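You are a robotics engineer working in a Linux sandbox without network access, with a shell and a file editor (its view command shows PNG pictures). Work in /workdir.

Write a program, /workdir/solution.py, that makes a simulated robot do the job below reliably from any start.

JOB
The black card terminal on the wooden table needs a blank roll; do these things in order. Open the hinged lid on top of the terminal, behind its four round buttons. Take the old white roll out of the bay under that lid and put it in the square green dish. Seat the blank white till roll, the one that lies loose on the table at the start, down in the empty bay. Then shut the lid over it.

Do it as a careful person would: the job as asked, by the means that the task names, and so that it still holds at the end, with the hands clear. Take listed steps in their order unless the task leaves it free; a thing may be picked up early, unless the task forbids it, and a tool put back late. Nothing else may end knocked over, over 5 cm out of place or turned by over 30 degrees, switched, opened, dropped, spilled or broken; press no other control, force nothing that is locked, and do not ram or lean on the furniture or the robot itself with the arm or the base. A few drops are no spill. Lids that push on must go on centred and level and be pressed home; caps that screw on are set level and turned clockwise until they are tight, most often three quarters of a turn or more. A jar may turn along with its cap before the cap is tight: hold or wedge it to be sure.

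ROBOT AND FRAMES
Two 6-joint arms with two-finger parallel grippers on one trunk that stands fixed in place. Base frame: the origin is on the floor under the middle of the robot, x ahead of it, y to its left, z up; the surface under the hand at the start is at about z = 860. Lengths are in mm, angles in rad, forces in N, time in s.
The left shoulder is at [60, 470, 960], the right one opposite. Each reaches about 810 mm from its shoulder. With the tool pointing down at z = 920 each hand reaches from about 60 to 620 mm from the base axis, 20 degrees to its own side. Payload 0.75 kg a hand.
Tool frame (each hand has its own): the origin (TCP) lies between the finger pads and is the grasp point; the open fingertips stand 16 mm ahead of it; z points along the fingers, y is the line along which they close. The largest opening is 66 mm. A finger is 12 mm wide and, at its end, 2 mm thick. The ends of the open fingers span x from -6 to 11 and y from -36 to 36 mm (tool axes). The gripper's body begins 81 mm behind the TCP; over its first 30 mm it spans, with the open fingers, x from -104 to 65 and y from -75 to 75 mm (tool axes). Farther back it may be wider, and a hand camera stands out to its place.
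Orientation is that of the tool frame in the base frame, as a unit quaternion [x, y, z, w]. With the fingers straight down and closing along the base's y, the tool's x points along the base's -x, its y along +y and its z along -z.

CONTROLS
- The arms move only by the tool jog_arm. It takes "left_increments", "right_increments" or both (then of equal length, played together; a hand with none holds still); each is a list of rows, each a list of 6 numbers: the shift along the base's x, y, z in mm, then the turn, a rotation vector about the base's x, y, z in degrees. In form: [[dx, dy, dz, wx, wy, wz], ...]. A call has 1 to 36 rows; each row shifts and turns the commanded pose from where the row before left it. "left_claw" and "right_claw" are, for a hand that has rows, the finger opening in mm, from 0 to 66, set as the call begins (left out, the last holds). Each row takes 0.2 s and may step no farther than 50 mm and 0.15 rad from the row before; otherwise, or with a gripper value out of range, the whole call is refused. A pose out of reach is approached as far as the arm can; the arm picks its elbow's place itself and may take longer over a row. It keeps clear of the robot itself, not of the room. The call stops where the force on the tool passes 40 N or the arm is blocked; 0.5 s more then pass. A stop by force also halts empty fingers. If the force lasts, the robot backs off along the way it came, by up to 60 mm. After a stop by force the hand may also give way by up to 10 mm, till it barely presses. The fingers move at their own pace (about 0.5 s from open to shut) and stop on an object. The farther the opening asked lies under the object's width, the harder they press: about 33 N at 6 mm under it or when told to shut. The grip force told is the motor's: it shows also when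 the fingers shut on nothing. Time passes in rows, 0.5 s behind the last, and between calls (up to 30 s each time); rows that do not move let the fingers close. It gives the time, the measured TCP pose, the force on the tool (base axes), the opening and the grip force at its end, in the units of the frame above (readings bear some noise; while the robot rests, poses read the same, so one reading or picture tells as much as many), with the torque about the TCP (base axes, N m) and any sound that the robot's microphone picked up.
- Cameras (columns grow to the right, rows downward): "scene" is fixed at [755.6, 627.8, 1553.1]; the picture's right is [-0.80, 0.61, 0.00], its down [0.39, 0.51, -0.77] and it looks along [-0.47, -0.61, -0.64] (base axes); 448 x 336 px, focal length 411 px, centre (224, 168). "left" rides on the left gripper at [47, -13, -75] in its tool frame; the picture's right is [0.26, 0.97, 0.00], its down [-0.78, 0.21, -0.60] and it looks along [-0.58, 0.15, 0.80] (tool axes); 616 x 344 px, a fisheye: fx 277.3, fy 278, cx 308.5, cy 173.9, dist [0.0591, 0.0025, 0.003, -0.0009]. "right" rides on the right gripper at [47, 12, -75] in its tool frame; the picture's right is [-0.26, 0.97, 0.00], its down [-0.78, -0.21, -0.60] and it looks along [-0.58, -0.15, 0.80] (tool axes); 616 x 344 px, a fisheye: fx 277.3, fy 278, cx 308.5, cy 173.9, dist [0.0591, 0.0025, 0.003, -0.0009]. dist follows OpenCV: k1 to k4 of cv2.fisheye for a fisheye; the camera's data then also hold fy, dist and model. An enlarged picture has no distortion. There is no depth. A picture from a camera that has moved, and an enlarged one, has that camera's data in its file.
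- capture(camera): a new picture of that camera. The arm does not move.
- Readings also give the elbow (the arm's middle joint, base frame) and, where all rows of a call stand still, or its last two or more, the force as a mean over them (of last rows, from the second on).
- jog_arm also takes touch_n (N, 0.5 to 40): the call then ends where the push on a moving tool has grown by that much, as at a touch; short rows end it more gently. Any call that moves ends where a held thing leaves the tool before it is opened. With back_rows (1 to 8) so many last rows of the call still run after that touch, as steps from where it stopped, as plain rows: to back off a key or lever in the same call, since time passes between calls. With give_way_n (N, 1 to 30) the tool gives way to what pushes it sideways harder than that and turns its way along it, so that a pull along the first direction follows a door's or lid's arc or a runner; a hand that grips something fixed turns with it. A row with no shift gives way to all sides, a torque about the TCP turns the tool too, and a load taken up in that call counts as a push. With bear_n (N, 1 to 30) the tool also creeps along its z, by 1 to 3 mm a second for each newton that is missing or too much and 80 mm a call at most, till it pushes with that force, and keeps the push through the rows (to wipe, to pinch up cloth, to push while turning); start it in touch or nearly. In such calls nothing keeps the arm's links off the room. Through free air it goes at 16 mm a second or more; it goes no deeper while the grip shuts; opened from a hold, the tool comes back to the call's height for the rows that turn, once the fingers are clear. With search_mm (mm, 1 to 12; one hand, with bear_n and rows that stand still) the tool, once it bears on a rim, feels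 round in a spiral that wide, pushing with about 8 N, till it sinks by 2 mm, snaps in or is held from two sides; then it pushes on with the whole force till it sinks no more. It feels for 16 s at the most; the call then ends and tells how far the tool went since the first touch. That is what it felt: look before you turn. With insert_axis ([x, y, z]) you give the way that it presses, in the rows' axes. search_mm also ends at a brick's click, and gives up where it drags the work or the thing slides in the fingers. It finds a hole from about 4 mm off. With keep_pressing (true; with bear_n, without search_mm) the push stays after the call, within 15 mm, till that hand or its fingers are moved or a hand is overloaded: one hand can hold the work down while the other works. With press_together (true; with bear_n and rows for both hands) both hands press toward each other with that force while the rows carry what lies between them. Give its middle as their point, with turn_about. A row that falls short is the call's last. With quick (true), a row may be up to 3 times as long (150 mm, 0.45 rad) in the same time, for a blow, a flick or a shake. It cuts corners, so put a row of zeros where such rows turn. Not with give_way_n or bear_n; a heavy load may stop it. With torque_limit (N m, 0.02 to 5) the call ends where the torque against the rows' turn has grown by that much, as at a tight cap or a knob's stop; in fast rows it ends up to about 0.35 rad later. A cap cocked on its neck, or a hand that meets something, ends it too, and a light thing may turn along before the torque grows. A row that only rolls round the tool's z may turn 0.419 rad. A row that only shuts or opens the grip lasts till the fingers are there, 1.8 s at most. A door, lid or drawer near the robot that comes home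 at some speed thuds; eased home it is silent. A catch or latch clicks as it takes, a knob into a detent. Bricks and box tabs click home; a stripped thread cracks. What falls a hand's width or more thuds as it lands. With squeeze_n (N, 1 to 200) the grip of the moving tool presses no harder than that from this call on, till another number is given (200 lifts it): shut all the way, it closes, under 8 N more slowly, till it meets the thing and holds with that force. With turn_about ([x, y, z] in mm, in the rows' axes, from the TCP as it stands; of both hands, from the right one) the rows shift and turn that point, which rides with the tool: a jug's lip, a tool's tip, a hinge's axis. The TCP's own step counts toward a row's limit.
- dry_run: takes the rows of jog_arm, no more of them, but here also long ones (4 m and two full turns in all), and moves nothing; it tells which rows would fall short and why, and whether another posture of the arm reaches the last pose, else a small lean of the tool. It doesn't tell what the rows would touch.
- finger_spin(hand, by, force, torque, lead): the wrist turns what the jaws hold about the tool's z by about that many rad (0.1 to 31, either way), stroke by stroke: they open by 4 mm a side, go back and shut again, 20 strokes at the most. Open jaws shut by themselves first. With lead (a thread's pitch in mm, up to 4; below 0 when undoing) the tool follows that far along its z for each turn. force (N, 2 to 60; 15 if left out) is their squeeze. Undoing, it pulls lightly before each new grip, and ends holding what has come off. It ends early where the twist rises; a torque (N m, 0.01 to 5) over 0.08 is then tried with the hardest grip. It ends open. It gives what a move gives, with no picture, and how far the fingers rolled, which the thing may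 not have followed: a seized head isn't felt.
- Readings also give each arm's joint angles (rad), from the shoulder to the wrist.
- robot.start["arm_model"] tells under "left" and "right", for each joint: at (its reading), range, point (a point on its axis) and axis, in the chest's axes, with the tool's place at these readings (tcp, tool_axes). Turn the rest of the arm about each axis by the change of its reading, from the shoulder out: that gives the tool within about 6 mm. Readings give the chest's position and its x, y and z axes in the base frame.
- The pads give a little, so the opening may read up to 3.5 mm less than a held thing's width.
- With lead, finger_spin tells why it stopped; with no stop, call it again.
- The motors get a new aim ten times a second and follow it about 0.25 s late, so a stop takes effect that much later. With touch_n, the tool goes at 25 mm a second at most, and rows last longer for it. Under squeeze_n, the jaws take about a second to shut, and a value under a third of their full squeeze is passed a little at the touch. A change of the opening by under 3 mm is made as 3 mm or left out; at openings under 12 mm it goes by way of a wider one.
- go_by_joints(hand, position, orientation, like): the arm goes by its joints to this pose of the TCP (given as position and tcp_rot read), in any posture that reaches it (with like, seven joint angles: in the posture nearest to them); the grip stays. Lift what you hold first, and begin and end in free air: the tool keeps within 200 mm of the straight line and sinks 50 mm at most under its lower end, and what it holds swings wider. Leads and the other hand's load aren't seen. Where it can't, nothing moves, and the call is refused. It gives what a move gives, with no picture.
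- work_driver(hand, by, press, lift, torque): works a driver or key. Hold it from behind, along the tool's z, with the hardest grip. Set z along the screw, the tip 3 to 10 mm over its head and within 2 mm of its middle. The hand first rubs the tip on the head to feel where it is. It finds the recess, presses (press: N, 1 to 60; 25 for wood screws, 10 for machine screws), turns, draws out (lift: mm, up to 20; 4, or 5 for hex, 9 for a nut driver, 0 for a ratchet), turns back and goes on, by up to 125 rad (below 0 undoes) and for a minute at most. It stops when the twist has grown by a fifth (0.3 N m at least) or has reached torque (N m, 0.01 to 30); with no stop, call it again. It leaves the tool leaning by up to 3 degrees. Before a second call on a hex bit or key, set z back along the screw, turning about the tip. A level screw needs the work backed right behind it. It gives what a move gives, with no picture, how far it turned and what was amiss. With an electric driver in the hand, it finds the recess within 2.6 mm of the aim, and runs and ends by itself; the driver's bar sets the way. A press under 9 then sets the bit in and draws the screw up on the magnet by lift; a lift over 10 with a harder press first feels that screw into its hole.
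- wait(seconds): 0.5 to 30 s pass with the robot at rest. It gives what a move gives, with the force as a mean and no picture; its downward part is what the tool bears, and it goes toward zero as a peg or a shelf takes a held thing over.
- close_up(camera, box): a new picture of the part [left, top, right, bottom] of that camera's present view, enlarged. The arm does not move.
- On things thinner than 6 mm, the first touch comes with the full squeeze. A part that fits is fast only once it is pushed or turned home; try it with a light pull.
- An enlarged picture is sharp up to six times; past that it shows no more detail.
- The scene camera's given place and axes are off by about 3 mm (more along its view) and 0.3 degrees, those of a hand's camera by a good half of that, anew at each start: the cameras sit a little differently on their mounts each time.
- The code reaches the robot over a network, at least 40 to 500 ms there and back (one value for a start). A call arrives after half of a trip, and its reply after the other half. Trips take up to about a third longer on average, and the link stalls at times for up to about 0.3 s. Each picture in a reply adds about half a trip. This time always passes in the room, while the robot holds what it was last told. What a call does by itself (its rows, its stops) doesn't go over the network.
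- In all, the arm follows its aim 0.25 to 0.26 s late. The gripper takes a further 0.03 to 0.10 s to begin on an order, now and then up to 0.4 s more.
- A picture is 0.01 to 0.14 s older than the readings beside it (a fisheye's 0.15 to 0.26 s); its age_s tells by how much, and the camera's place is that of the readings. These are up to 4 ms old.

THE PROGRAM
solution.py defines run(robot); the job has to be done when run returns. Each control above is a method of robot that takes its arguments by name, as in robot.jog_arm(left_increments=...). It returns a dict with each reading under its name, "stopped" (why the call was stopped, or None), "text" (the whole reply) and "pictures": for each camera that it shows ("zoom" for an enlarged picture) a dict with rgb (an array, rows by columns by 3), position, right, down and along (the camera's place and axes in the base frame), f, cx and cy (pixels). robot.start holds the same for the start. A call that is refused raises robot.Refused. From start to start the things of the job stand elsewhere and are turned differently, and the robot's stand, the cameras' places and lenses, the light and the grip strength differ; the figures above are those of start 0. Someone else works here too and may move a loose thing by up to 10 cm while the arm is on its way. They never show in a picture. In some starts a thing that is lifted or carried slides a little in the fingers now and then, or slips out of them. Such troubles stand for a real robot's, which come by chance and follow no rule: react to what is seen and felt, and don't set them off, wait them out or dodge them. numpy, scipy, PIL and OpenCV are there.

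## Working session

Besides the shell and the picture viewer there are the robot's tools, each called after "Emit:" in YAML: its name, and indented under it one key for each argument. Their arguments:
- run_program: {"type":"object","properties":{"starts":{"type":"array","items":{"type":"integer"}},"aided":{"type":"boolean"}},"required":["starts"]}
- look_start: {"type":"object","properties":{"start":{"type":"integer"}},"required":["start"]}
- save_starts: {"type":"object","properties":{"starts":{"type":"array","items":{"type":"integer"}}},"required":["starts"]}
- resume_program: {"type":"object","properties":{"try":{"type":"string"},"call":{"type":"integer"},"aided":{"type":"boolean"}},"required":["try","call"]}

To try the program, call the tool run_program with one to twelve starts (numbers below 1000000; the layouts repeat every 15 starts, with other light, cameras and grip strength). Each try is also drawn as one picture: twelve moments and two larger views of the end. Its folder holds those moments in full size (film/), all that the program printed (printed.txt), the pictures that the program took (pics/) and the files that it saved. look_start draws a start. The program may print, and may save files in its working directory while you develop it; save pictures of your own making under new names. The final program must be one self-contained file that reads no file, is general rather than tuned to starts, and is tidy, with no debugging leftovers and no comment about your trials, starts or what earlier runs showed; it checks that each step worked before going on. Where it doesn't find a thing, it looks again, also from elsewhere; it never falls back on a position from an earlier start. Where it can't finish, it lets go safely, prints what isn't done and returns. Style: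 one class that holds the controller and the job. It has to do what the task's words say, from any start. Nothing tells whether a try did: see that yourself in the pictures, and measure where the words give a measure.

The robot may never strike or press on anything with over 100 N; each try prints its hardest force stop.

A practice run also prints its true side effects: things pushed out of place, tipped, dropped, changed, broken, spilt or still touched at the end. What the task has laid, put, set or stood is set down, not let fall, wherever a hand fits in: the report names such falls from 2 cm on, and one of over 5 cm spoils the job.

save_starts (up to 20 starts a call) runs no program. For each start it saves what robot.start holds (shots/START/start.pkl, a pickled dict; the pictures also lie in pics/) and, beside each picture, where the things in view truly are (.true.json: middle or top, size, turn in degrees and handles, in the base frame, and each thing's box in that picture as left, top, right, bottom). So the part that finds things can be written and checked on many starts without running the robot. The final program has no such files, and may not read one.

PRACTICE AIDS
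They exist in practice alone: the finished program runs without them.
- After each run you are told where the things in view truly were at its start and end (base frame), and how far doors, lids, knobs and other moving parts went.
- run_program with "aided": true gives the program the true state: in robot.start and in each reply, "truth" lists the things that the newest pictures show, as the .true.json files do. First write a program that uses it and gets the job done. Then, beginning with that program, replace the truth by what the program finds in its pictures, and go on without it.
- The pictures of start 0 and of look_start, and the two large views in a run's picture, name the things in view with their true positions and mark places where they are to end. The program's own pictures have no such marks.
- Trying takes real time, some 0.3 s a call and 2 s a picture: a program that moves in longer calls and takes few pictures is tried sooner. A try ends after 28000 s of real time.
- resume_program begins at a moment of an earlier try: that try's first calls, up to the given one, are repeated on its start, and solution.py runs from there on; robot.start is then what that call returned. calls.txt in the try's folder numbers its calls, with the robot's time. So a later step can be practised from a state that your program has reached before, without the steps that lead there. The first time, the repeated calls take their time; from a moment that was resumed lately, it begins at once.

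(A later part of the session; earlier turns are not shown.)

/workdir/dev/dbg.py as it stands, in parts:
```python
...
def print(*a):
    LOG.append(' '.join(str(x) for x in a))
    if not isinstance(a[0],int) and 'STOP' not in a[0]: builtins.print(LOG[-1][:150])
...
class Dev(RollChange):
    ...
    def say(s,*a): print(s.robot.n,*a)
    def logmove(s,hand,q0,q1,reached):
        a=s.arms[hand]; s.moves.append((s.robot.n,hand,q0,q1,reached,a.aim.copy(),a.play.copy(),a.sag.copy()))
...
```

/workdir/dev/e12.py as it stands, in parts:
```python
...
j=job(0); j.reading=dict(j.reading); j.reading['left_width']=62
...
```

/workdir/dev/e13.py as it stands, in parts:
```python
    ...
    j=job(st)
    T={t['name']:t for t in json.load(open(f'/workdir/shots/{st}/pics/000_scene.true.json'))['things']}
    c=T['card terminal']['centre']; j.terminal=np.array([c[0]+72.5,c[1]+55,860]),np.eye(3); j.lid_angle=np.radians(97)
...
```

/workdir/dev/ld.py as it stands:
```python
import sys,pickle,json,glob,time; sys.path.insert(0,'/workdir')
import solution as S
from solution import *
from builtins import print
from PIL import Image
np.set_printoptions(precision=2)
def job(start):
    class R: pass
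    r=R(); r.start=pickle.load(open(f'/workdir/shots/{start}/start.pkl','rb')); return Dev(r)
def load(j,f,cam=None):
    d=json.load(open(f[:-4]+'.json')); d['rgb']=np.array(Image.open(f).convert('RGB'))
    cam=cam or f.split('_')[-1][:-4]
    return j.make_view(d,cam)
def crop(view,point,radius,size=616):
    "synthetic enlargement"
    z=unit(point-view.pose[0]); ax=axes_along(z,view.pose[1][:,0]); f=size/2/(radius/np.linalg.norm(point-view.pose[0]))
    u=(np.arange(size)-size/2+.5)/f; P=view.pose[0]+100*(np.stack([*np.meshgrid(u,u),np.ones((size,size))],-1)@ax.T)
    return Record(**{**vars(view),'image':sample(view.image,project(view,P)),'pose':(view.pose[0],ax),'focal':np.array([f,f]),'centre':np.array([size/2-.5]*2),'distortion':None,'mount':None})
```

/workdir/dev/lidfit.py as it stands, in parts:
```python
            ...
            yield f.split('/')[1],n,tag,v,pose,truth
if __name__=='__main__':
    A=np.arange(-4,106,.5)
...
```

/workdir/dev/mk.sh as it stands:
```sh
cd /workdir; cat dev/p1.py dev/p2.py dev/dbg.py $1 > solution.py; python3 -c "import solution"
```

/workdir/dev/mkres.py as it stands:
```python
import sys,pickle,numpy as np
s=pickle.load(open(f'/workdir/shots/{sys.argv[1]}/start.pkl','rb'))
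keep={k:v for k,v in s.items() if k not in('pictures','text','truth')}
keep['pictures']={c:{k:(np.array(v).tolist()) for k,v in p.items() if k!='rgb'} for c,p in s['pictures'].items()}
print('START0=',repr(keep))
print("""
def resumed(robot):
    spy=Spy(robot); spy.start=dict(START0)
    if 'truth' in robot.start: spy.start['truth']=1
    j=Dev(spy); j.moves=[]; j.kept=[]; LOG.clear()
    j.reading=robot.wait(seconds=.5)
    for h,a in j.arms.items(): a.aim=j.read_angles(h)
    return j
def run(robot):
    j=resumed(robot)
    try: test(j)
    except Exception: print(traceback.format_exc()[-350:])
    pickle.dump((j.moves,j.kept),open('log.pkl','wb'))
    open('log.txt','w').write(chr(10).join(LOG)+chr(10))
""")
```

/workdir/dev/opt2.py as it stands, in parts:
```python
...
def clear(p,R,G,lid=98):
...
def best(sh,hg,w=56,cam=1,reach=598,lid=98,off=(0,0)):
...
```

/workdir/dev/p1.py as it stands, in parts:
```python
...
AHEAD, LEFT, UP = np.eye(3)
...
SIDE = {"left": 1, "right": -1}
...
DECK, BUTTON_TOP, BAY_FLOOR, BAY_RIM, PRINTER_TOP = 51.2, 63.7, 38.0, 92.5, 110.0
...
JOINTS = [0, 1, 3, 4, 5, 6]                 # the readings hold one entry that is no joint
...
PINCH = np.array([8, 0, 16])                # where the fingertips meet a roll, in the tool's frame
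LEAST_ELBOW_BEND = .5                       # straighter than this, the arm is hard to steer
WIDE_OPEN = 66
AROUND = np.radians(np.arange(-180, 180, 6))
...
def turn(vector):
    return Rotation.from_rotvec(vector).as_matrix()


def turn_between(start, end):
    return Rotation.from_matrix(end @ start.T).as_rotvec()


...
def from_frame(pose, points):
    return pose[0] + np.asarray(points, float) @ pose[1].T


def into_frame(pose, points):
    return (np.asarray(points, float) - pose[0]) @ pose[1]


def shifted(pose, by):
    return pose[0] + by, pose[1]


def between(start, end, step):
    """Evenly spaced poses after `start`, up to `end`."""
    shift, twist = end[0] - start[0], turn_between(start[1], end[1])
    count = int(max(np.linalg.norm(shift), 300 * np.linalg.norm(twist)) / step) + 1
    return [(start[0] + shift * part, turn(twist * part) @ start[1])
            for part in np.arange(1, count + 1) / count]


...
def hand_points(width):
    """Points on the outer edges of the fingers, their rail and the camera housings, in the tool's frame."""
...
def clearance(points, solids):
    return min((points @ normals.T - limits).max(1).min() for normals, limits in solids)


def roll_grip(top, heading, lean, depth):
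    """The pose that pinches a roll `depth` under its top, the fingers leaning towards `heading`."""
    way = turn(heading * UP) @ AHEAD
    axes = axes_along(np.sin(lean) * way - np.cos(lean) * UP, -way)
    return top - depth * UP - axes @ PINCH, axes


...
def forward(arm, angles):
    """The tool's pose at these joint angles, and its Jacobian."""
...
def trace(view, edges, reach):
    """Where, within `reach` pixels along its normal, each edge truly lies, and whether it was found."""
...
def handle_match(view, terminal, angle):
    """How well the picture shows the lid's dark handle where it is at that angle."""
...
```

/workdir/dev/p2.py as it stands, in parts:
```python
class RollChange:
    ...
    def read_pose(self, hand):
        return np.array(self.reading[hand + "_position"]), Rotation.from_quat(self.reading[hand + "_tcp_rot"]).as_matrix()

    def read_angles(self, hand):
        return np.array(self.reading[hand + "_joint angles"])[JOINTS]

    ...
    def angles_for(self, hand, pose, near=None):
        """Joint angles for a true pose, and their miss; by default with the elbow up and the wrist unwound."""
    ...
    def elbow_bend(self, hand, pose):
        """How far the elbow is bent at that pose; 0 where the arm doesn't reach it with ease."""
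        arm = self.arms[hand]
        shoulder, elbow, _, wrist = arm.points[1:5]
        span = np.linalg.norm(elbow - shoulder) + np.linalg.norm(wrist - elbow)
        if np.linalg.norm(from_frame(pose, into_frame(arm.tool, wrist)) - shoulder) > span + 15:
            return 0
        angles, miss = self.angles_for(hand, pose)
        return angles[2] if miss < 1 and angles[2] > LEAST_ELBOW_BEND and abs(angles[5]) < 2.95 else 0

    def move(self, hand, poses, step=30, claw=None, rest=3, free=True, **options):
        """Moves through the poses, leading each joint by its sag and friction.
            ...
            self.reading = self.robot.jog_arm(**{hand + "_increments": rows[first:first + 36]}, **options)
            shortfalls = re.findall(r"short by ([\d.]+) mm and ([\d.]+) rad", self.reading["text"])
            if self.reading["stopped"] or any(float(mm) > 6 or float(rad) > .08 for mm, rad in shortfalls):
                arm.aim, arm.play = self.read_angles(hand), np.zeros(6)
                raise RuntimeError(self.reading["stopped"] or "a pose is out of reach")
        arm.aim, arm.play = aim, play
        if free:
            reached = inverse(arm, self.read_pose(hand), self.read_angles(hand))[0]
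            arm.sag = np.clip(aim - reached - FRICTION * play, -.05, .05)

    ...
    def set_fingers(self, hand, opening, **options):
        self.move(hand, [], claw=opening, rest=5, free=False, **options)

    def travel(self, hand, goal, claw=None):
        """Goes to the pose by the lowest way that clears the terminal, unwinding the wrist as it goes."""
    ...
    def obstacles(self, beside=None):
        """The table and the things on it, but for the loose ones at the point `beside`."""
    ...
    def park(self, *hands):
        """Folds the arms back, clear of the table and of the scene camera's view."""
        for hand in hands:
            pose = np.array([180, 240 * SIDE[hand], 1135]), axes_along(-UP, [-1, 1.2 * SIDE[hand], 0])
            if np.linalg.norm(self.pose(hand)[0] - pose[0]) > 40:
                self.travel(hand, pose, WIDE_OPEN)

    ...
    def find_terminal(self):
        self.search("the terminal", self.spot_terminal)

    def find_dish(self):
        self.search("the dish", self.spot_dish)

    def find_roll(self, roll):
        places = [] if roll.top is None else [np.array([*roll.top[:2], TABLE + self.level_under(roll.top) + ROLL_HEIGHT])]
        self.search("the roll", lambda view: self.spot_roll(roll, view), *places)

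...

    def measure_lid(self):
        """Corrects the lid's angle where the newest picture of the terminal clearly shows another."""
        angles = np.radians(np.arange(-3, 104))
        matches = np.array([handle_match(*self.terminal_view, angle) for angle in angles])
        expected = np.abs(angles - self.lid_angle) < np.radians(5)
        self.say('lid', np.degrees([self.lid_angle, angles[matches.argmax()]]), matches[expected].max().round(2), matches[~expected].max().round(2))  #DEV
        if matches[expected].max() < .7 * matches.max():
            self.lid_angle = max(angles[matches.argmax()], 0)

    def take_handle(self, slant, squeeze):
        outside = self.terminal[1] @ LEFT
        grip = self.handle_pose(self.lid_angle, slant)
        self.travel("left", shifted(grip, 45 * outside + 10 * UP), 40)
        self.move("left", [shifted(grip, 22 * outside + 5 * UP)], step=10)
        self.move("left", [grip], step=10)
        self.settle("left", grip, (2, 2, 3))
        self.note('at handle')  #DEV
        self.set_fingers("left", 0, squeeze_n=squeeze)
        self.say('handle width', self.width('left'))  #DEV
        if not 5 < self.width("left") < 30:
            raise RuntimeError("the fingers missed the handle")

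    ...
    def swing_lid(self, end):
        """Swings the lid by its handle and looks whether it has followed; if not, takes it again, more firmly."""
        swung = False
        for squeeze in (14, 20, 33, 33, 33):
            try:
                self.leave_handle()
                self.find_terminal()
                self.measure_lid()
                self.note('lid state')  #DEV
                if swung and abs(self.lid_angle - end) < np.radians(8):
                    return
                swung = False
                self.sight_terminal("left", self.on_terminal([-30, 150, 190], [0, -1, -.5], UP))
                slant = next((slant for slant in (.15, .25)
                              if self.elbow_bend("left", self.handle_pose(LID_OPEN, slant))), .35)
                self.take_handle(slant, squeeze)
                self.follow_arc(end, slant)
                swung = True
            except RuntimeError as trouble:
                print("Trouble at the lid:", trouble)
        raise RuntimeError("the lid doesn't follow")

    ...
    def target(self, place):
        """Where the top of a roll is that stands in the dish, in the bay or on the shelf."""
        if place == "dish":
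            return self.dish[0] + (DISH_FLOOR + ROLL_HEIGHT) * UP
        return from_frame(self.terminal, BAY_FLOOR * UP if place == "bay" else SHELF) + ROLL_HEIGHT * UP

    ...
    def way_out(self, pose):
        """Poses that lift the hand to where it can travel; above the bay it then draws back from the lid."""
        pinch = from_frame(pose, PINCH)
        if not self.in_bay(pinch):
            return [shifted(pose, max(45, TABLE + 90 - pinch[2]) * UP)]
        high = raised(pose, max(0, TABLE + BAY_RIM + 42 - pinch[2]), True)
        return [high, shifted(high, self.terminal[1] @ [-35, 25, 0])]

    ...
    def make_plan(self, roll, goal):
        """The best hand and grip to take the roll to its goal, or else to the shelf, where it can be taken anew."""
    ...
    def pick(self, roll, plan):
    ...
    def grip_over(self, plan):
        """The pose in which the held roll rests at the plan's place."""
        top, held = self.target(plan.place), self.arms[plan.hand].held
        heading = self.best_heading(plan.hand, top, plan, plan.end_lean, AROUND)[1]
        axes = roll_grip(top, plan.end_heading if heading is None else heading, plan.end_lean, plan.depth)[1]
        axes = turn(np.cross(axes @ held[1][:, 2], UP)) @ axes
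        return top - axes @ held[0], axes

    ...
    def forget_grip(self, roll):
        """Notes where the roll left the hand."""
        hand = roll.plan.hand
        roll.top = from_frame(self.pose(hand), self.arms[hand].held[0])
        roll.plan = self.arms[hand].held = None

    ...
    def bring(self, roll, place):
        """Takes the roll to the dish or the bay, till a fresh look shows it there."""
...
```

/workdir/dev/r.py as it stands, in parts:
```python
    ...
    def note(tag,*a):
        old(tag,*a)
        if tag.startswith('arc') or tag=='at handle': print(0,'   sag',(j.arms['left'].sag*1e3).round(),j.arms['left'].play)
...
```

```bash
cd /workdir; python3 - <<'E'
p=open('/workdir/dev/p2.py').read()
a=p.index("    def measure_lid(self):"); b=p.index("    def take_handle")
p=p[:a]+'''    def measure_lid(self):
        """The lid's angle in the newest picture of the terminal. The angle that the hand felt is kept if it agrees."""
        angles = np.radians(np.arange(-3, 104))
        matches = np.array([handle_match(*self.terminal_view, angle) for angle in angles])
        expected = np.abs(angles - self.lid_angle) < np.radians(12)
        self.say('lid', np.degrees([self.lid_angle, angles[matches.argmax()]]), matches[expected].max().round(2), matches[~expected].max().round(2))  #DEV
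        if matches[expected].max() > .7 * matches.max():
            return angles[expected][matches[expected].argmax()]
        self.lid_angle = max(angles[matches.argmax()], 0)
        return self.lid_angle

'''+p[b:]
p=p.replace("""                self.measure_lid()
                self.note('lid state')  #DEV
                if swung and abs(self.lid_angle - end) < np.radians(8):
""","""                seen = self.measure_lid()
                self.note('lid state')  #DEV
                if swung and abs(seen - end) < np.radians(8 if end else 4):
""")
open('/workdir/dev/p2.py','w').write(p)
E
grep -n -E "spot scene|plan" runs/013_start0/log.txt | cut -c1-100
cat > dev/topple.py <<'E'
def topple(j,where,heading,hand=None):
    "practice only: lays the new roll on its side"
    roll=j.new_roll
    plan=j.make_plan(roll,'bay'); j.pick(roll,plan); h=plan.hand; arm=j.arms[h]; arm.error=plan.error
    ax=roll_grip(UP,np.radians(heading),plan.lean+np.radians(58),0)[1]
    mid=from_frame(arm.held,[0,0,-20])
    pose=(np.array(where,float)-ax@mid,ax)
    j.travel(h,shifted(pose,40*UP)); j.move(h,[pose],step=8)
    j.forget_grip(roll); j.set_fingers(h,66); j.move(h,[shifted(pose,60*UP)])
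def prepare(j):
    j.lid_angle=np.radians(95); j.find_terminal(); j.find_dish(); j.old_roll.top=j.target('dish'); j.find_roll(j.new_roll)
E
python3 dev/mkres.py 0 > dev/r.py; cat dev/topple.py >> dev/r.py; cat >> dev/r.py <<'E'
def test(j):
    prepare(j); topple(j,[390,-200,860+36],20)
    j.bring(j.new_roll,'bay')
E
sh dev/mk.sh dev/r.py
```

```text
3:7 spot scene 40.0 [ 338. -250.  900.] (array([-1.1, -0.8, -0.2]), [-0.0, -0.0, 1.0])
19:31 spot scene 40.0 [491.7  76.4 938. ] (array([-0.7, -2.4, -1.5]), [-0.0, 0.0, 1.0])
20:31 plan left dish [27. 27. -6.] 50.0 -0.7
34:68 spot scene 40.0 [471.6 280.1 900. ] (array([0.6, 0.9, 0.7]), [0.0, 0.0, 1.0])
37:73 spot scene 40.0 [ 336.9 -250.8  900. ] (array([-0.1, -0.2, -0.4]), [-0.0, -0.0, 1.0])
38:73 plan right shelf [12. 12. 36.] 50.0 13.8
51:104 spot scene 40.0 [360.1 -14.8 951.2] (array([ 0.3, -1.2, -0.8]), [-0.0, -0.0, 1.0])
52:104 plan left bay [ 27.  27. -60.] 50.0 -1.2
65:135 spot scene 40.0 [489.9  74.4 938. ] (array([-0.6, -0. , -1. ]), [-0.0, 0.0, 1.0])
81:159 spot scene 40.0 [472.1 281.  900. ] (array([0.1, 0.1, 0.8]), [-0.0, 0.0, 1.0])
```

Emit:
resume_program:
  try: "013_start0"
  call: 68
  aided: true

```text
start 0: the program ran to its end; ended at 144 s after 22 calls; force stops 0; side effects: spare till roll is still touched; picture: runs/018_start0/film.png
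truly, at the start (base frame, mm): card terminal lid middle [494.0, 76.0, 962.0], turned to -0.0 degrees (shut 0.0, open 100.0); foam dish middle [478.0, 286.0, 877.0], turned 92.0 degrees; till roll middle [342.0, -251.0, 880.0], turned 180.0 degrees; card terminal cancel button middle [345.0, 100.0, 921.0], slid to -0.0 (shut 0.0, open 6.0); card terminal enter button middle [345.0, 50.0, 921.0], slid to -0.0 (shut 0.0, open 6.0); card terminal hundred button middle [405.0, 100.0, 921.0], slid to -0.0 (shut 0.0, open 6.0); card terminal fifty button middle [405.0, 50.0, 921.0], slid to -0.0 (shut 0.0, open 6.0); card terminal middle [425.0, 20.0, 915.0], turned -90.0 degrees; card terminal cord middle [546.0, -160.0, 898.0]; card terminal plug middle [530.0, -220.0, 881.0], turned 90.0 degrees
truly, at the end (base frame, mm): card terminal lid middle [558.0, 77.0, 1019.0], turned to 100.0 degrees (shut 0.0, open 100.0); till roll middle [479.0, 284.0, 884.0], turned -19.0 degrees; foam dish middle [480.0, 285.0, 877.0], turned 92.0 degrees; till roll middle [347.0, -251.0, 952.0], turned 179.0 degrees; card terminal roll bay top [497.0, 76.0, 898.0], turned -90.0 degrees; card terminal plug middle [530.0, -220.0, 881.0], turned 90.0 degrees; card terminal cord middle [546.0, -160.0, 898.0]; microfibre cloth middle [439.0, -479.0, 863.0], its own corners [[613.0, -639.0, 863.0], [598.0, -317.0, 863.0], [276.0, -325.0, 861.0], [290.0, -648.0, 863.0]], 100% lying open; card terminal middle [425.0, 21.0, 915.0], turned -90.0 degrees; card terminal enter button middle [345.0, 51.0, 921.0], slid to -0.0 (shut 0.0, open 6.0); card terminal cancel button middle [345.0, 101.0, 921.0], slid to -0.0 (shut 0.0, open 6.0); card terminal fifty button middle [405.0, 51.0, 921.0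], slid to -0.0 (shut 0.0, open 6.0); garland table hook drawer middle [494.0, -101.0, 734.0], slid to 0.0 (shut 0.0, open 330.0); marigold head middle [668.0, -176.0, 879.0], turned -95.0 degrees; card terminal hundred button middle [405.0, 101.0, 921.0], slid to -0.0 (shut 0.0, open 6.0); garland table seed drawer middle [494.0, -474.0, 734.0], slid to 0.0 (shut 0.0, open 330.0)
truly, parts that move: card terminal lid turns from 0 (shut) to 100 (open) degrees: -0 at the start, -0 to 100 on the way, 100 at the end; card terminal cancel button slides from 0 (shut) to 6 (open) mm: -0 at the start, -0 to -0 on the way, -0 at the end; card terminal enter button slides from 0 (shut) to 6 (open) mm: -0 at the start, -0 to -0 on the way, -0 at the end; card terminal hundred button slides from 0 (shut) to 6 (open) mm: -0 at the start, -0 to -0 on the way, -0 at the end; card terminal fifty button slides from 0 (shut) to 6 (open) mm: -0 at the start, -0 to -0 on the way, -0 at the end; garland table tissue drawer slides from 0 (shut) to 330 (open) mm: 0 at the start, 0 to 0 on the way, 0 at the end; garland table hook drawer slides from 0 (shut) to 330 (open) mm: 0 at the start, 0 to 0 on the way, 0 at the end; garland table seed drawer slides from 0 (shut) to 330 (open) mm: 0 at the start, 0 to 0 on the way, 0 at the end
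ep=8)
    ~~~~~~~~^^^^^^^^^^^^^^^^^^^^^^^
  File "solution.py", line 633, in travel
    self.move(hand, [*zip(places, turns), goal], claw=claw)
    ~~
```

```bash
cd /workdir; cat runs/018_start0/log.txt | cut -c1-210 | grep -v -E "terminal \[|dish \["
```

```text
5 spot scene 40.0 [ 338. -250.  900.] (array([-1.2, -0.9, -0.3]), [-0.0, -0.0, 1.0])
5 plan right shelf [12. 12. 36.] 50.0 13.8
7 sight right dp [-9.6  6.1  3.3] dR [ 1.4 -1.3  0.6] [202.0, 0.99]
10 roll right [-4.3  1.9  2.9] [0.01, -0.02, 1.0]
13 roll right [ 0.8 -0.1 -0.3] [0.0, -0.0, 1.0]
16 roll right [-0.1 -0.3  0.2] [-0.0, -0.0, 1.0]
17 above [ 0.4 -0.8  0.5] [-159.1 -323.5   42.8]
18 down [-1.3 -0.4 -0.9] [2.0, 1.0, 6.4]
21 lifted [-152.7 -320.9  113.3] F [0.4, 1.5, -9.0] w 48.6 (100.0, [425.0, 21.0], -90.0, [([479.0, 284.0, 884.0], 0), ([347.0, -251.0, 952.0], 1)])
ep=8)
    ~~~~~~~~^^^^^^^^^^^^^^^^^^^^^^^
  File "solution.py", line 633, in travel
    self.move(hand, [*zip(places, turns), goal], claw=claw)
    ~~~~~~~~~^^^^^^^^^^^^^^^^^^^^^^^^^^^^^^^^^^^^^^^^^^^^^^
  File "solution.py", line 588, in move
    raise RuntimeError(f"the {hand} arm can't go that way")
RuntimeError: the right arm can't go that way
```

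```bash
cd /workdir; cat > dev/topple.py <<'E'
def topple(j,where,heading,hand=None):
    "practice only: lays the new roll on its side"
    roll=j.new_roll
    plan=j.make_plan(roll,'bay'); j.pick(roll,plan); h=plan.hand; arm=j.arms[h]; arm.error=plan.error
    mid=from_frame(arm.held,[0,0,-20]); best=[]
    for s in (0,180):
        want=turn(np.radians(heading+s)*UP)@turn(np.radians(60)*LEFT)
        for r in AROUND:
            ax=want@turn(r*UP)@arm.held[1].T; pose=(np.array(where,float)-ax@mid,ax)
            room=clearance(from_frame(pose,hand_points(66)),j.obstacles())
            if room>0 and j.elbow_bend(h,pose) and j.elbow_bend(h,shifted(pose,50*UP)): best.append((min(room,10)-np.linalg.norm(turn_between(j.pose(h)[1],ax)),pose))
    pose=max(best,key=lambda b:b[0])[1]
    j.travel(h,shifted(pose,40*UP)); j.move(h,[pose],step=8)
    j.forget_grip(roll); j.set_fingers(h,66); j.move(h,[shifted(pose,50*UP)]); j.note('lifted',h)
def prepare(j):
    j.lid_angle=np.radians(95); j.find_terminal(); j.find_dish(); j.old_roll.top=j.target('dish'); j.find_roll(j.new_roll)
E
cat > dev/mkt.sh <<'E'
cd /workdir; python3 dev/mkres.py $1 > dev/r.py; cat dev/topple.py >> dev/r.py; printf 'def test(j):\n    %s\n' "$2" >> dev/r.py; sh dev/mk.sh dev/r.py
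E
sh dev/mkt.sh 0 "prepare(j); topple(j,[390,-200,860+36],20); j.bring(j.new_roll,'bay')"
```

```text
(no output)
```

Emit:
resume_program:
  try: "013_start0"
  call: 68
  aided: true

```text
start 0: the program ran to its end; ended at 146 s after 24 calls; force stops 0; side effects: spare till roll is still touched; picture: runs/019_start0/film.png
truly, at the start (base frame, mm): card terminal lid middle [494.0, 76.0, 962.0], turned to -0.0 degrees (shut 0.0, open 100.0); foam dish middle [478.0, 286.0, 877.0], turned 92.0 degrees; till roll middle [342.0, -251.0, 880.0], turned 180.0 degrees; card terminal cancel button middle [345.0, 100.0, 921.0], slid to -0.0 (shut 0.0, open 6.0); card terminal enter button middle [345.0, 50.0, 921.0], slid to -0.0 (shut 0.0, open 6.0); card terminal hundred button middle [405.0, 100.0, 921.0], slid to -0.0 (shut 0.0, open 6.0); card terminal fifty button middle [405.0, 50.0, 921.0], slid to -0.0 (shut 0.0, open 6.0); card terminal middle [425.0, 20.0, 915.0], turned -90.0 degrees; card terminal cord middle [546.0, -160.0, 898.0]; card terminal plug middle [530.0, -220.0, 881.0], turned 90.0 degrees
truly, at the end (base frame, mm): card terminal lid middle [558.0, 77.0, 1019.0], turned to 100.0 degrees (shut 0.0, open 100.0); till roll middle [479.0, 284.0, 884.0], turned -19.0 degrees; foam dish middle [480.0, 285.0, 877.0], turned 92.0 degrees; till roll middle [350.0, -249.0, 955.0], turned 179.0 degrees; card terminal roll bay top [497.0, 76.0, 898.0], turned -90.0 degrees; card terminal plug middle [530.0, -220.0, 881.0], turned 90.0 degrees; card terminal cord middle [546.0, -160.0, 898.0]; microfibre cloth middle [439.0, -479.0, 863.0], its own corners [[613.0, -639.0, 863.0], [598.0, -317.0, 863.0], [276.0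, -325.0, 861.0], [290.0, -648.0, 863.0]], 100% lying open; card terminal middle [425.0, 21.0, 915.0], turned -90.0 degrees; card terminal enter button middle [345.0, 51.0, 921.0], slid to -0.0 (shut 0.0, open 6.0); card terminal cancel button middle [345.0, 101.0, 921.0], slid to -0.0 (shut 0.0, open 6.0); card terminal fifty button middle [405.0, 51.0, 921.0], slid to -0.0 (shut 0.0, open 6.0); garland table hook drawer middle [494.0, -101.0, 734.0], slid to 0.0 (shut 0.0, open 330.0); marigold head middle [668.0, -176.0, 879.0], turned -95.0 degrees; card terminal hundred button middle [405.0, 101.0, 921.0], slid to -0.0 (shut 0.0, open 6.0); marigold head middle [668.0, -104.0, 879.0], turned -113.0 degrees
truly, parts that move: card terminal lid turns from 0 (shut) to 100 (open) degrees: -0 at the start, -0 to 100 on the way, 100 at the end; card terminal cancel button slides from 0 (shut) to 6 (open) mm: -0 at the start, -0 to -0 on the way, -0 at the end; card terminal enter button slides from 0 (shut) to 6 (open) mm: -0 at the start, -0 to -0 on the way, -0 at the end; card terminal hundred button slides from 0 (shut) to 6 (open) mm: -0 at the start, -0 to -0 on the way, -0 at the end; card terminal fifty button slides from 0 (shut) to 6 (open) mm: -0 at the start, -0 to -0 on the way, -0 at the end; garland table hook drawer slides from 0 (shut) to 330 (open) mm: 0 at the start, 0 to 0 on the way, 0 at the end; garland table seed drawer slides from 0 (shut) to 330 (open) mm: 0 at the start, 0 to 0 on the way, 0 at the end
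ep=8)
    ~~~~~~~~^^^^^^^^^^^^^^^^^^^^^^^
  File "solution.py", line 633, in travel
    self.move(hand, [*zip(places, turns), goal], claw=claw)
    ~~
```

```bash
cd /workdir; tail -n +10 runs/019_start0/log.txt | cut -c1-210 | grep -v -E "terminal \[|dish \["
```

```text
20 down [-4.1 -1.5 -3.5] [1.6, 1.9, 3.6]
23 lifted [-151.7 -320.7  113.8] F [-0.3, 1.8, -9.0] w 48.6 (100.0, [425.0, 21.0], -90.0, [([479.0, 284.0, 884.0], 0), ([350.0, -249.0, 955.0], 2)])
ep=8)
    ~~~~~~~~^^^^^^^^^^^^^^^^^^^^^^^
  File "solution.py", line 633, in travel
    self.move(hand, [*zip(places, turns), goal], claw=claw)
    ~~~~~~~~~^^^^^^^^^^^^^^^^^^^^^^^^^^^^^^^^^^^^^^^^^^^^^^
  File "solution.py", line 588, in move
    raise RuntimeError(f"the {hand} arm can't go that way")
RuntimeError: the right arm can't go that way
```

```bash
cd /workdir; cat > dev/sim.py <<'E'
"offline kinematic robot: checks that paths can be planned"
from ld import *
class Fake:
    Refused=ValueError
    def __init__(s,st): s.start=pickle.load(open(f'/workdir/shots/{st}/start.pkl','rb')); s.n=0
def setup(st):
    j=Dev(Fake(st)); j.reading=dict(j.reading); j.say=lambda *a:None
    T={t['name']:t for t in json.load(open(f'/workdir/shots/{st}/pics/000_scene.true.json'))['things']}
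    c=T['card terminal']['centre']; j.terminal=np.array([c[0]+72.5,c[1]+55,860]),np.eye(3); j.lid_angle=np.radians(97)
    j.dish=np.array([*T['foam dish']['centre'][:2],860]),turn(np.radians(T['foam dish']['yaw'])*UP)
    j.T=T; j.trace=[]
    def put(h,q):
        p,R=forward(j.arms[h],q)[0]; a=np.zeros(7); a[JOINTS]=q
        j.reading.update({h+'_position':p,h+'_tcp_rot':Rotation.from_matrix(R).as_quat(),h+'_joint angles':a})
    j.put_at=put
    def move(h,poses,step=30,claw=None,**k):
        start=j.pose(h); q=j.read_angles(h); j.trace=[]
        for b,e in zip([start,*poses],poses):
            for p in between(b,e,step):
                q,miss=j.angles_for(h,p,q); j.trace.append((p[0],q,miss))
                if miss>50: raise RuntimeError('cannot')
        put(h,q); j.worst=max([t[2] for t in j.trace]+[0])
    j.move=move
    for h in SIDE: put(h,j.read_angles(h))
    return j
if __name__=='__main__':
    j=setup(0); h='right'; arm=j.arms[h]
    print(np.degrees(arm.limits))
    g=roll_grip(np.array([342,-251,970.]),np.radians(36),np.radians(12),17); j.put_at(h,j.angles_for(h,g)[0])
    arm.held=into_frame(g,[342,-251,970.]),g[1].T
    mid=from_frame(arm.held,[0,0,-20]); best=[]
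    for s in (0,180):
        want=turn(np.radians(20+s)*UP)@turn(np.radians(60)*LEFT)
        for r in AROUND:
            ax=want@turn(r*UP)@arm.held[1].T; pose=(np.array([390,-200,896.])-ax@mid,ax)
            room=clearance(from_frame(pose,hand_points(66)),j.obstacles())
            if room>0 and j.elbow_bend(h,pose) and j.elbow_bend(h,shifted(pose,50*UP)): best.append((min(room,10)-np.linalg.norm(turn_between(j.pose(h)[1],ax)),pose))
    pose=max(best,key=lambda b:b[0])[1]; print(pose,j.angles_for(h,pose),j.read_angles(h))
    try: j.travel(h,shifted(pose,40*UP))
    except RuntimeError as e: print(e)
    for t in j.trace: print(*t)
E
cd dev; python3 sim.py
```

```text
[[-173.85 -102.85   14.32 -173.85 -103.85 -173.85]
 [ 173.85   68.85  176.85  173.85  124.85  173.85]]
(array([ 375.  , -203.98,  909.86]), array([[-0.16, -0.47,  0.87],
       [-0.38,  0.84,  0.38],
       [-0.91, -0.27, -0.32]])) (array([ 0.93,  0.17,  2.53,  0.65, -0.88, -0.56]), np.float64(0.0022155562145609368)) [ 0.66 -0.08  1.98 -0.01  1.03  0.04]
cannot
[ 345.64 -248.36  970.31] [ 0.66 -0.08  1.98 -0.01  1.03  0.04] 7.337644486025092e-15
[ 346.86 -246.51  970.31] [ 0.65 -0.1   2.01  0.03  0.97 -0.02] 0.0031049192581146397
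[ 348.09 -244.66  970.31] [ 0.63 -0.11  2.04  0.07  0.92 -0.09] 0.003932384389176322
[ 349.31 -242.81  969.46] [ 0.62 -0.13  2.07  0.12  0.85 -0.15] 0.004284711439776286
[ 350.53 -240.96  968.61] [ 0.6  -0.15  2.11  0.17  0.8  -0.21] 0.005679940734704917
[ 351.76 -239.11  968.  ] [ 0.59 -0.16  2.14  0.22  0.74 -0.28] 0.005995501383357869
[ 352.98 -237.26  967.38] [ 0.58 -0.17  2.17  0.28  0.68 -0.35] 0.008316588515180651
[ 354.2  -235.41  967.38] [ 0.57 -0.18  2.2   0.33  0.62 -0.41] 0.008711327181850975
[ 355.43 -233.56  967.38] [ 0.57 -0.19  2.23  0.4   0.56 -0.49] 0.012809601127560829
[ 357.87 -229.87  967.38] [ 0.56 -0.21  2.29  0.54  0.44 -0.64] 0.0022942080560728233
[ 360.32 -226.17  967.38] [ 0.58 -0.22  2.34  0.72  0.32 -0.82] 0.01032490662238249
[ 362.77 -222.47  967.38] [ 0.6  -0.22  2.4   1.03  0.19 -1.13] 0.017681120771676634
[ 365.22 -218.77  967.38] [ 0.65 -0.21  2.44  2.02  0.1  -2.1 ] 0.01407387856796214
[ 367.66 -215.07  966.97] [ 0.7  -0.19  2.48  3.03  0.17 -3.03] 16.77970058417179
[ 368.89 -213.22  966.97] [ 0.73 -0.18  2.49  3.03  0.22 -3.03] 31.255574506884198
[ 370.11 -211.38  966.97] [ 0.76 -0.17  2.5   3.03  0.26 -3.03] 50.14458864788414
```

```bash
cd /workdir; python3 - <<'E'
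p=open('/workdir/dev/p2.py').read()
p=p.replace("""        return angles[2] if miss < 1 and angles[2] > LEAST_ELBOW_BEND and abs(angles[5]) < 2.95 else 0
""","""        at_ease = miss < 1 and angles[2] > LEAST_ELBOW_BEND and angles[4] > LEAST_WRIST_BEND and abs(angles[5]) < 2.95
        return angles[2] if at_ease else 0
""")
open('/workdir/dev/p2.py','w').write(p)
p=open('/workdir/dev/p1.py').read()
p=p.replace("""LEAST_ELBOW_BEND = .5                       # straighter than this, the arm is hard to steer
""","""LEAST_ELBOW_BEND, LEAST_WRIST_BEND = .5, .2   # straighter than this, the arm is hard to steer
""")
open('/workdir/dev/p1.py','w').write(p)
E
sh dev/mk.sh; cat > dev/e14.py <<'E'
from sim import *
st=int(sys.argv[1]); j=setup(st); t0=time.time()
j.sight_terminal=lambda h,p: j.travel(h,p)
j.sight_roll=lambda *a:0; j.sight_held_roll=lambda *a:0; j.look=lambda *a:0; j.spot_dish=lambda *a:0; j.holds_roll=lambda h:True; j.note=lambda *a:0
j.set_fingers=lambda *a,**k:0
for h in SIDE: j.reading[h+'_force']=0
mv=j.move; W=[]
def move(*a,**k): mv(*a,**k); W.append((j.worst,min([t[1][4] for t in j.trace]+[9])))
j.move=move
T=j.terminal[0]
for name,p in (('table',np.array(j.T['till roll']['centre'])+[0,0,25]),('near',T+[-110,-225,45]),('pad',T+[-125,-100,DECK+45]),('bay',T+[0,0,BAY_FLOOR+45]),('left',T+[-60,110,45])):
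  for hd in (0,45,90,135):
    j.park(*SIDE); W.clear()
    r=j.new_roll; r.top=p; r.axis=turn(np.radians(hd)*UP)@AHEAD; r.plan=None
    for a in j.arms.values(): a.held=None
    t=time.time()
    try:
        pl=j.make_plan(r,'bay' if name!='left' else 'dish'); out=(pl.hand,pl.place,np.degrees([pl.lean,pl.end_lean,pl.heading,pl.end_heading]).round(),pl.span,round(pl.merit,1),round(time.time()-t))
        j.pick(r,pl); j.put(r); res='ok miss %.0f wrist %.2f'%(max(w[0] for w in W),min(w[1] for w in W))
    except RuntimeError as e:
        res=str(e); out=out if 'reaches' not in res else ''
        for h in SIDE: j.put_at(h,j.arms[h].at)
    print(name,hd,*out,res)
E
cd dev; python3 e14.py 0 > /tmp/o & python3 e14.py 4; wait; echo; cat /tmp/o
```

```text
table 0 right shelf [ -35.   55. -180.  -36.] 50.0 10.3 4 ok miss 0 wrist 0.51
table 45 right shelf [  55.  -35.   45. -126.] 50.0 8.7 3 ok miss 0 wrist 0.42
table 90 right shelf [-35.  55. -90. -36.] 50.0 10.2 3 ok miss 0 wrist 0.97
table 135 right shelf [-35.  55. 135. -36.] 50.0 10.1 3 ok miss 0 wrist 1.01
near 0 right shelf [ 0.  0. 90. 48.] 40.0 7.4 2 ok miss 0 wrist 1.01
near 45 right shelf [  55.  -35.   45. -126.] 50.0 8.8 2 ok miss 0 wrist 0.28
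near 90 right shelf [-35.  55. -90. -36.] 50.0 10.2 3 ok miss 0 wrist 0.87
near 135 right shelf [-35.  55. -45. -36.] 50.0 9.7 2 ok miss 0 wrist 1.01
pad 0 right shelf [ -35.   55. -180.  -36.] 50.0 10.2 3 ok miss 0 wrist 0.91
pad 45 right shelf [  0.   0. 125.  48.] 40.0 6.7 2 ok miss 0 wrist 1.01
pad 90 right shelf [-40.  50. -90. -36.] 50.0 9.9 3 ok miss 0 wrist 0.81
pad 135 left shelf [-40.  50. 135. -60.] 50.0 12.0 3 ok miss 0 wrist 0.37
bay 0 right shelf [ -40.   50. -180.  -36.] 50.0 -7.9 2 ok miss 0 wrist 1.01
bay 45 left shelf [ 36.  36. -45. -60.] 40.0 -7.3 1 ok miss 0 wrist 0.72
bay 90 right shelf [30. 30. -0. 48.] 40.0 -4.1 1 ok miss 0 wrist 0.63
bay 135 right shelf [24. 24. 45. 48.] 40.0 -6.3 0 ok miss 0 wrist 0.78
left 0 left dish [  6.   6. -80. -36.] 40.0 7.5 1 ok miss 0 wrist 1.05
left 45 left dish [  6.   6. -55. -36.] 40.0 7.8 1 ok miss 0 wrist 1.05
left 90 left dish [ 45. -45. 270. 132.] 50.0 11.4 1 ok miss 0 wrist 0.22
left 135 left dish [ 18.  18. 235. -36.] 40.0 1.7 1 ok miss 0 wrist 0.75

table 0 right shelf [ -45.   45. -180.   54.] 50.0 11.6 4 ok miss 0 wrist 0.28
table 45 right shelf [  50.  -40.   45. -114.] 50.0 8.4 4 ok miss 0 wrist 0.17
table 90 right shelf [-45.  45. -90.  54.] 50.0 11.2 4 ok miss 0 wrist 0.28
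table 135 right shelf [-45.  45. 135.  54.] 50.0 10.1 5 ok miss 0 wrist 0.28
near 0 right shelf [12. 12. 80. 54.] 40.0 7.4 3 ok miss 0 wrist 0.99
near 45 right shelf [  6.   6. -35.  54.] 40.0 6.2 3 ok miss 0 wrist 1.17
near 90 right shelf [-45.  45. -90.  54.] 50.0 11.4 4 ok miss 0 wrist 0.28
near 135 right shelf [-45.  45. -45.  54.] 50.0 9.8 3 ok miss 0 wrist 0.28
pad 0 left shelf [ -35.   55. -180.  -48.] 50.0 11.4 3 ok miss 0 wrist 0.21
pad 45 right shelf [  50.  -40.   45. -114.] 50.0 8.4 2 ok miss 0 wrist 0.24
pad 90 right shelf [-45.  45. -90.  54.] 50.0 10.2 3 ok miss 0 wrist 0.28
pad 135 left shelf [-35.  55. 135. -48.] 50.0 12.3 2 ok miss 0 wrist 0.21
bay 0 left shelf [ -35.   55. -180.  -48.] 50.0 -6.5 1 ok miss 0 wrist 0.21
bay 45 left shelf [ 24.  24. -45. -60.] 40.0 -3.6 0 ok miss 0 wrist 0.93
bay 90 left shelf [ 30.  30.  -0. -60.] 40.0 -2.8 0 ok miss 0 wrist 0.79
bay 135 right shelf [36. 36. 55. 54.] 40.0 -14.6 1 ok miss 0 wrist 0.57
left 0 left dish [  0.   0. -80. -24.] 40.0 7.8 1 ok miss 0 wrist 1.02
left 45 left dish [  0.   0. -55. -24.] 40.0 -4.4 1 ok miss 0 wrist 1.02
left 90 left dish [ 45. -45. 270. 168.] 50.0 -3.3 0 ok miss 0 wrist 0.21
left 135 left dish [ 18.  18. 235. -24.] 40.0 1.0 1 ok miss 0 wrist 0.77
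```

```bash
cd /workdir; sh dev/mkt.sh 0 "prepare(j); topple(j,[390,-200,860+36],20); j.bring(j.new_roll,'bay')"
```

```text
(no output)
```

Emit:
resume_program:
  try: "013_start0"
  call: 68
  aided: true

```text
start 0: the program ran to its end; ended at 282 s after 104 calls; force stops 0; side effects: none; picture: runs/020_start0/film.png
truly, at the start (base frame, mm): card terminal lid middle [494.0, 76.0, 962.0], turned to -0.0 degrees (shut 0.0, open 100.0); foam dish middle [478.0, 286.0, 877.0], turned 92.0 degrees; till roll middle [342.0, -251.0, 880.0], turned 180.0 degrees; card terminal cancel button middle [345.0, 100.0, 921.0], slid to -0.0 (shut 0.0, open 6.0); card terminal enter button middle [345.0, 50.0, 921.0], slid to -0.0 (shut 0.0, open 6.0); card terminal hundred button middle [405.0, 100.0, 921.0], slid to -0.0 (shut 0.0, open 6.0); card terminal fifty button middle [405.0, 50.0, 921.0], slid to -0.0 (shut 0.0, open 6.0); card terminal middle [425.0, 20.0, 915.0], turned -90.0 degrees; card terminal cord middle [546.0, -160.0, 898.0]; card terminal plug middle [530.0, -220.0, 881.0], turned 90.0 degrees
truly, at the end (base frame, mm): card terminal lid middle [558.0, 77.0, 1019.0], turned to 100.0 degrees (shut 0.0, open 100.0); till roll middle [479.0, 284.0, 884.0], turned -19.0 degrees; foam dish middle [480.0, 285.0, 877.0], turned 92.0 degrees; till roll middle [495.0, 77.0, 918.0], turned -136.0 degrees; card terminal roll bay top [497.0, 76.0, 898.0], turned -90.0 degrees; card terminal cancel button middle [345.0, 101.0, 921.0], slid to -0.0 (shut 0.0, open 6.0); card terminal enter button middle [345.0, 51.0, 921.0], slid to -0.0 (shut 0.0, open 6.0); card terminal hundred button middle [405.0, 101.0, 921.0], slid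 to -0.0 (shut 0.0, open 6.0); card terminal fifty button middle [405.0, 51.0, 921.0], slid to -0.0 (shut 0.0, open 6.0); marigold head middle [399.0, 450.0, 874.0], turned 90.0 degrees; card terminal plug middle [530.0, -220.0, 881.0], turned 90.0 degrees; card terminal middle [425.0, 21.0, 915.0], turned -90.0 degrees; card terminal cord middle [546.0, -160.0, 898.0]; microfibre cloth middle [439.0, -479.0, 863.0], its own corners [[613.0, -639.0, 863.0], [598.0, -317.0, 863.0], [276.0, -325.0, 861.0], [290.0, -648.0, 863.0]], 100% lying open
truly, parts that move: card terminal lid turns from 0 (shut) to 100 (open) degrees: -0 at the start, -0 to 100 on the way, 100 at the end; card terminal cancel button slides from 0 (shut) to 6 (open) mm: -0 at the start, -0 to -0 on the way, -0 at the end; card terminal enter button slides from 0 (shut) to 6 (open) mm: -0 at the start, -0 to -0 on the way, -0 at the end; card terminal hundred button slides from 0 (shut) to 6 (open) mm: -0 at the start, -0 to -0 on the way, -0 at the end; card terminal fifty button slides from 0 (shut) to 6 (open) mm: -0 at the start, -0 to -0 on the way, -0 at the end; garland table hook drawer slides from 0 (shut) to 330 (open) mm: 0 at the start, 0 to 0 on the way, 0 at the end; garland table seed drawer slides from 0 (shut) to 330 (open) mm: 0 at the start, 0 to 0 on the way, 0 at the end; garland table tissue drawer slides from 0 (shut) to 330 (open) mm: 0 at the start, 0 to 0 on the way, 0 at the end
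```

```bash
cd /workdir; tail -n +10 runs/020_start0/log.txt | cut -c1-210 | grep -v -E "terminal \[|dish \["
```

```text
20 down [-1.2 -1.3 -0.2] [10.6, 9.6, -2.0]
23 lifted [-154.1 -319.6  110.3] F [0.9, 0.5, -8.7] w 48.6 (100.0, [425.0, 21.0], -90.0, [([479.0, 284.0, 884.0], 0), ([346.0, -249.0, 948.0], 1)])
28 lifted [-119.8 -280.5   96. ] F [2.1, -0.1, -6.7] w 65.6 (100.0, [425.0, 21.0], -90.0, [([479.0, 284.0, 884.0], 0), ([369.0, -196.0, 885.0], 90)])
34 spot scene 40.0 [ 388.9 -169.4  900. ] None
0 lying 78 1.0 0.93 [ 361.  -201.1  880.9] [0.9, 0.44, -0.0]
35 spot scene 25.0 [ 350.9 -217.4  885. ] (array([10.1, 16.3, -4.1]), [-0.9, -0.44, 0.0])
35 plan right shelf [ -40.    49.8 -154. ] 50.0 12.2
37 sight right dp [-9.8  6.1  3. ] dR [ 1.4 -1.6  0.5] [193.0, 1.0]
0 lying 88 1.0 0.94 [ 363.8 -198.   885.4] [0.91, 0.42, 0.01]
41 roll right [2.7 3.2 0.4] [0.91, 0.42, 0.01]
0 lying 87 1.0 0.96 [ 365.7 -199.6  886.3] [0.91, 0.41, 0.01]
44 roll right [ 1.9 -1.6  1. ] [0.91, 0.41, 0.01]
0 lying 81 0.92 0.94 [ 365.7 -199.3  886.6] [0.91, 0.41, 0.01]
47 roll right [0.1 0.3 0.3] [0.91, 0.41, 0.01]
48 above [-1.9 -1.  -0.6] [-126.4 -273.5   46.6]
51 down [ -7.1  -1.6 -10.1] [-1.5, 1.6, 3.0]
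54 lifted [-139.4 -283.6  100.3] F [0.8, 0.7, -9.7] w 45.1 (100.0, [425.0, 21.0], -90.0, [([479.0, 284.0, 884.0], 0), ([380.0, -198.0, 972.0], 93)])
61 set [0.8 1.8 2.3] [-1.2, 1.1, 8.9]
62 set [-127.3  -82.4   96.1] F [-1.2, 1.1, 8.9] w 45.1 (100.0, [425.0, 21.0], -90.0, [([479.0, 284.0, 884.0], 0), ([355.0, -13.0, 932.0], 5)])
70 spot scene 40.0 [351.7 -10.  951.2] (array([-0.6, -2. , -0.8]), [-0.0, -0.0, 1.0])
70 plan left bay [ 27.  27. -60.] 50.0 -1.2
72 sight left dp [-2.6  5.7  0.9] dR [0.9 1.6 0.2] [145.0, 0.79]
75 roll left [-0.8 -1.1  0. ] [-0.0, -0.0, 1.0]
78 roll left [-0.7 -0.5 -0.4] [-0.0, 0.0, 1.0]
81 roll left [-0.1  0.4 -0.1] [-0.0, -0.0, 1.0]
82 above [0.9 0.2 1.2] [-142.3  -87.3   90.6]
83 down [ 1.   0.9 -0.3] [0.3, 1.0, 4.6]
86 lifted [-142.8  -89.1  140. ] F [0.9, 1.5, -10.5] w 48.0 (100.0, [425.0, 21.0], -90.0, [([479.0, 284.0, 884.0], 0), ([354.0, -15.0, 973.0], 1)])
89 held left True [-0.9 -1.8 -0.2] [ 0.1  0.1 -0.1] 48.0
94 set [-0.   0.6  1.7] [3.1, -6.6, 15.6]
95 set [-0.9  2.5 85.3] F [3.1, -6.6, 15.6] w 48.0 (100.0, [425.0, 21.0], -90.0, [([479.0, 284.0, 884.0], 0), ([495.0, 77.0, 918.0], 0)])
103 spot scene 40.0 [489.6  76.9 938. ] (array([-0.3, -1.2, -0.9]), [-0.0, 0.0, 1.0])
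```

```bash
cd /workdir; python3 - <<'E'
p=open('/workdir/dev/p2.py').read()
p=p.replace("""            arm.sag = np.clip(aim - reached""","""            self.logmove(hand, start[0], self.pose(hand)[0], reached)  #DEV
            arm.sag = np.clip(aim - reached""")
open('/workdir/dev/p2.py','w').write(p)
E
sh dev/mkt.sh 0 "prepare(j); topple(j,from_frame(j.terminal,[-8,0,128]),-40); j.bring(j.new_roll,'bay')"; sed -n 70,104p runs/013_start0/calls.txt | tail -3
```

```text
102 163.0 s capture
103 163.2 s capture
104 163.4 s close_up
```

Emit:
resume_program:
  try: "013_start0"
  call: 99
  aided: true

```text
start 0: the program ran to its end; ended at 187 s after 24 calls; force stops 0; side effects: spare till roll is still touched; picture: runs/021_start0/film.png
truly, at the start (base frame, mm): card terminal lid middle [494.0, 76.0, 962.0], turned to -0.0 degrees (shut 0.0, open 100.0); foam dish middle [478.0, 286.0, 877.0], turned 92.0 degrees; till roll middle [342.0, -251.0, 880.0], turned 180.0 degrees; card terminal cancel button middle [345.0, 100.0, 921.0], slid to -0.0 (shut 0.0, open 6.0); card terminal enter button middle [345.0, 50.0, 921.0], slid to -0.0 (shut 0.0, open 6.0); card terminal hundred button middle [405.0, 100.0, 921.0], slid to -0.0 (shut 0.0, open 6.0); card terminal fifty button middle [405.0, 50.0, 921.0], slid to -0.0 (shut 0.0, open 6.0); card terminal middle [425.0, 20.0, 915.0], turned -90.0 degrees; card terminal cord middle [546.0, -160.0, 898.0]; card terminal plug middle [530.0, -220.0, 881.0], turned 90.0 degrees
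truly, at the end (base frame, mm): card terminal lid middle [558.0, 77.0, 1019.0], turned to 100.0 degrees (shut 0.0, open 100.0); till roll middle [479.0, 284.0, 884.0], turned -19.0 degrees; foam dish middle [480.0, 285.0, 877.0], turned 92.0 degrees; till roll middle [365.0, -17.0, 972.0], turned -164.0 degrees; card terminal roll bay top [497.0, 76.0, 898.0], turned -90.0 degrees; card terminal enter button middle [345.0, 51.0, 921.0], slid to -0.0 (shut 0.0, open 6.0); card terminal fifty button middle [405.0, 51.0, 921.0], slid to -0.0 (shut 0.0, open 6.0); card terminal middle [425.0, 21.0, 915.0], turned -90.0 degrees; card terminal cancel button middle [345.0, 101.0, 921.0], slid to -0.0 (shut 0.0, open 6.0); card terminal hundred button middle [405.0, 101.0, 921.0], slid to -0.0 (shut 0.0, open 6.0); card terminal cord middle [546.0, -160.0, 898.0]; card terminal plug middle [530.0, -220.0, 881.0], turned 90.0 degrees; garland table hook drawer middle [494.0, -101.0, 734.0], slid to 0.0 (shut 0.0, open 330.0); marigold head middle [668.0, -104.0, 879.0], turned -113.0 degrees; chrysanthemum head middle [668.0, 135.0, 879.0], turned -16.0 degrees; marigold head middle [668.0, -176.0, 879.0], turned -95.0 degrees
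truly, parts that move: card terminal lid turns from 0 (shut) to 100 (open) degrees: -0 at the start, -0 to 100 on the way, 100 at the end; card terminal cancel button slides from 0 (shut) to 6 (open) mm: -0 at the start, -0 to -0 on the way, -0 at the end; card terminal enter button slides from 0 (shut) to 6 (open) mm: -0 at the start, -0 to -0 on the way, -0 at the end; card terminal hundred button slides from 0 (shut) to 6 (open) mm: -0 at the start, -0 to -0 on the way, -0 at the end; card terminal fifty button slides from 0 (shut) to 6 (open) mm: -0 at the start, -0 to -0 on the way, -0 at the end; garland table hook drawer slides from 0 (shut) to 330 (open) mm: 0 at the start, 0 to 0 on the way, 0 at the end; garland table seed drawer slides from 0 (shut) to 330 (open) mm: 0 at the start, 0 to 0 on the way, 0 at the end; garland table tissue drawer slides from 0 (shut) to 330 (open) mm: 0 at the start, 0 to 0 on the way, 0 at the end
ution.py", line 1228, in test
    prepare(j); topple(j,from_frame(j.terminal,[-8,0,128]),-40); j.bring(j.new_roll,'bay')
                ~~~~~~^^^^^^^
```

```bash
cd /workdir; tail -n +10 runs/021_start0/log.txt | cut -c1-210 | grep -v -E "terminal \[|dish \[" | head -70
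```

```text
18 roll left [ 0.   0.1 -0.1] [-0.0, -0.0, 1.0]
19 above [ 0.3 -0.   0.4] [-132.7  -91.5   90.3]
20 down [ 0.1 -0.1  0.6] [1.0, -3.0, 6.9]
23 lifted [-131.8  -91.6  138.5] F [-1.2, -0.3, -9.7] w 47.4 (100.0, [425.0, 21.0], -90.0, [([479.0, 284.0, 884.0], 0), ([365.0, -17.0, 972.0], 1)])
ution.py", line 1228, in test
    prepare(j); topple(j,from_frame(j.terminal,[-8,0,128]),-40); j.bring(j.new_roll,'bay')
                ~~~~~~^^^^^^^^^^^^^^^^^^^^^^^^^^^^^^^^^^^^^^^^^
  File "solution.py", line 1222, in topple
    pose=max(best,key=lambda b:b[0])[1]
         ~~~^^^^^^^^^^^^^^^^^^^^^^^^
ValueError: max() iterable argument is empty
```

```bash
cd /workdir; cat >> dev/topple.py <<'E'
def drop(j,where):
    roll=j.new_roll
    plan=j.make_plan(roll,'bay'); j.pick(roll,plan); h=plan.hand; arm=j.arms[h]; arm.error=plan.error
    ax=j.way_out(j.grip_over(plan))[-1][1]; pose=(from_frame(j.terminal,where)-ax@arm.held[0],ax)
    j.travel(h,pose); j.forget_grip(roll); j.set_fingers(h,66); j.note('lifted',h)
E
sh dev/mkt.sh 0 "prepare(j); drop(j,[-36,0,145]); j.bring(j.new_roll,'bay')"
```

```text
(no output)
```

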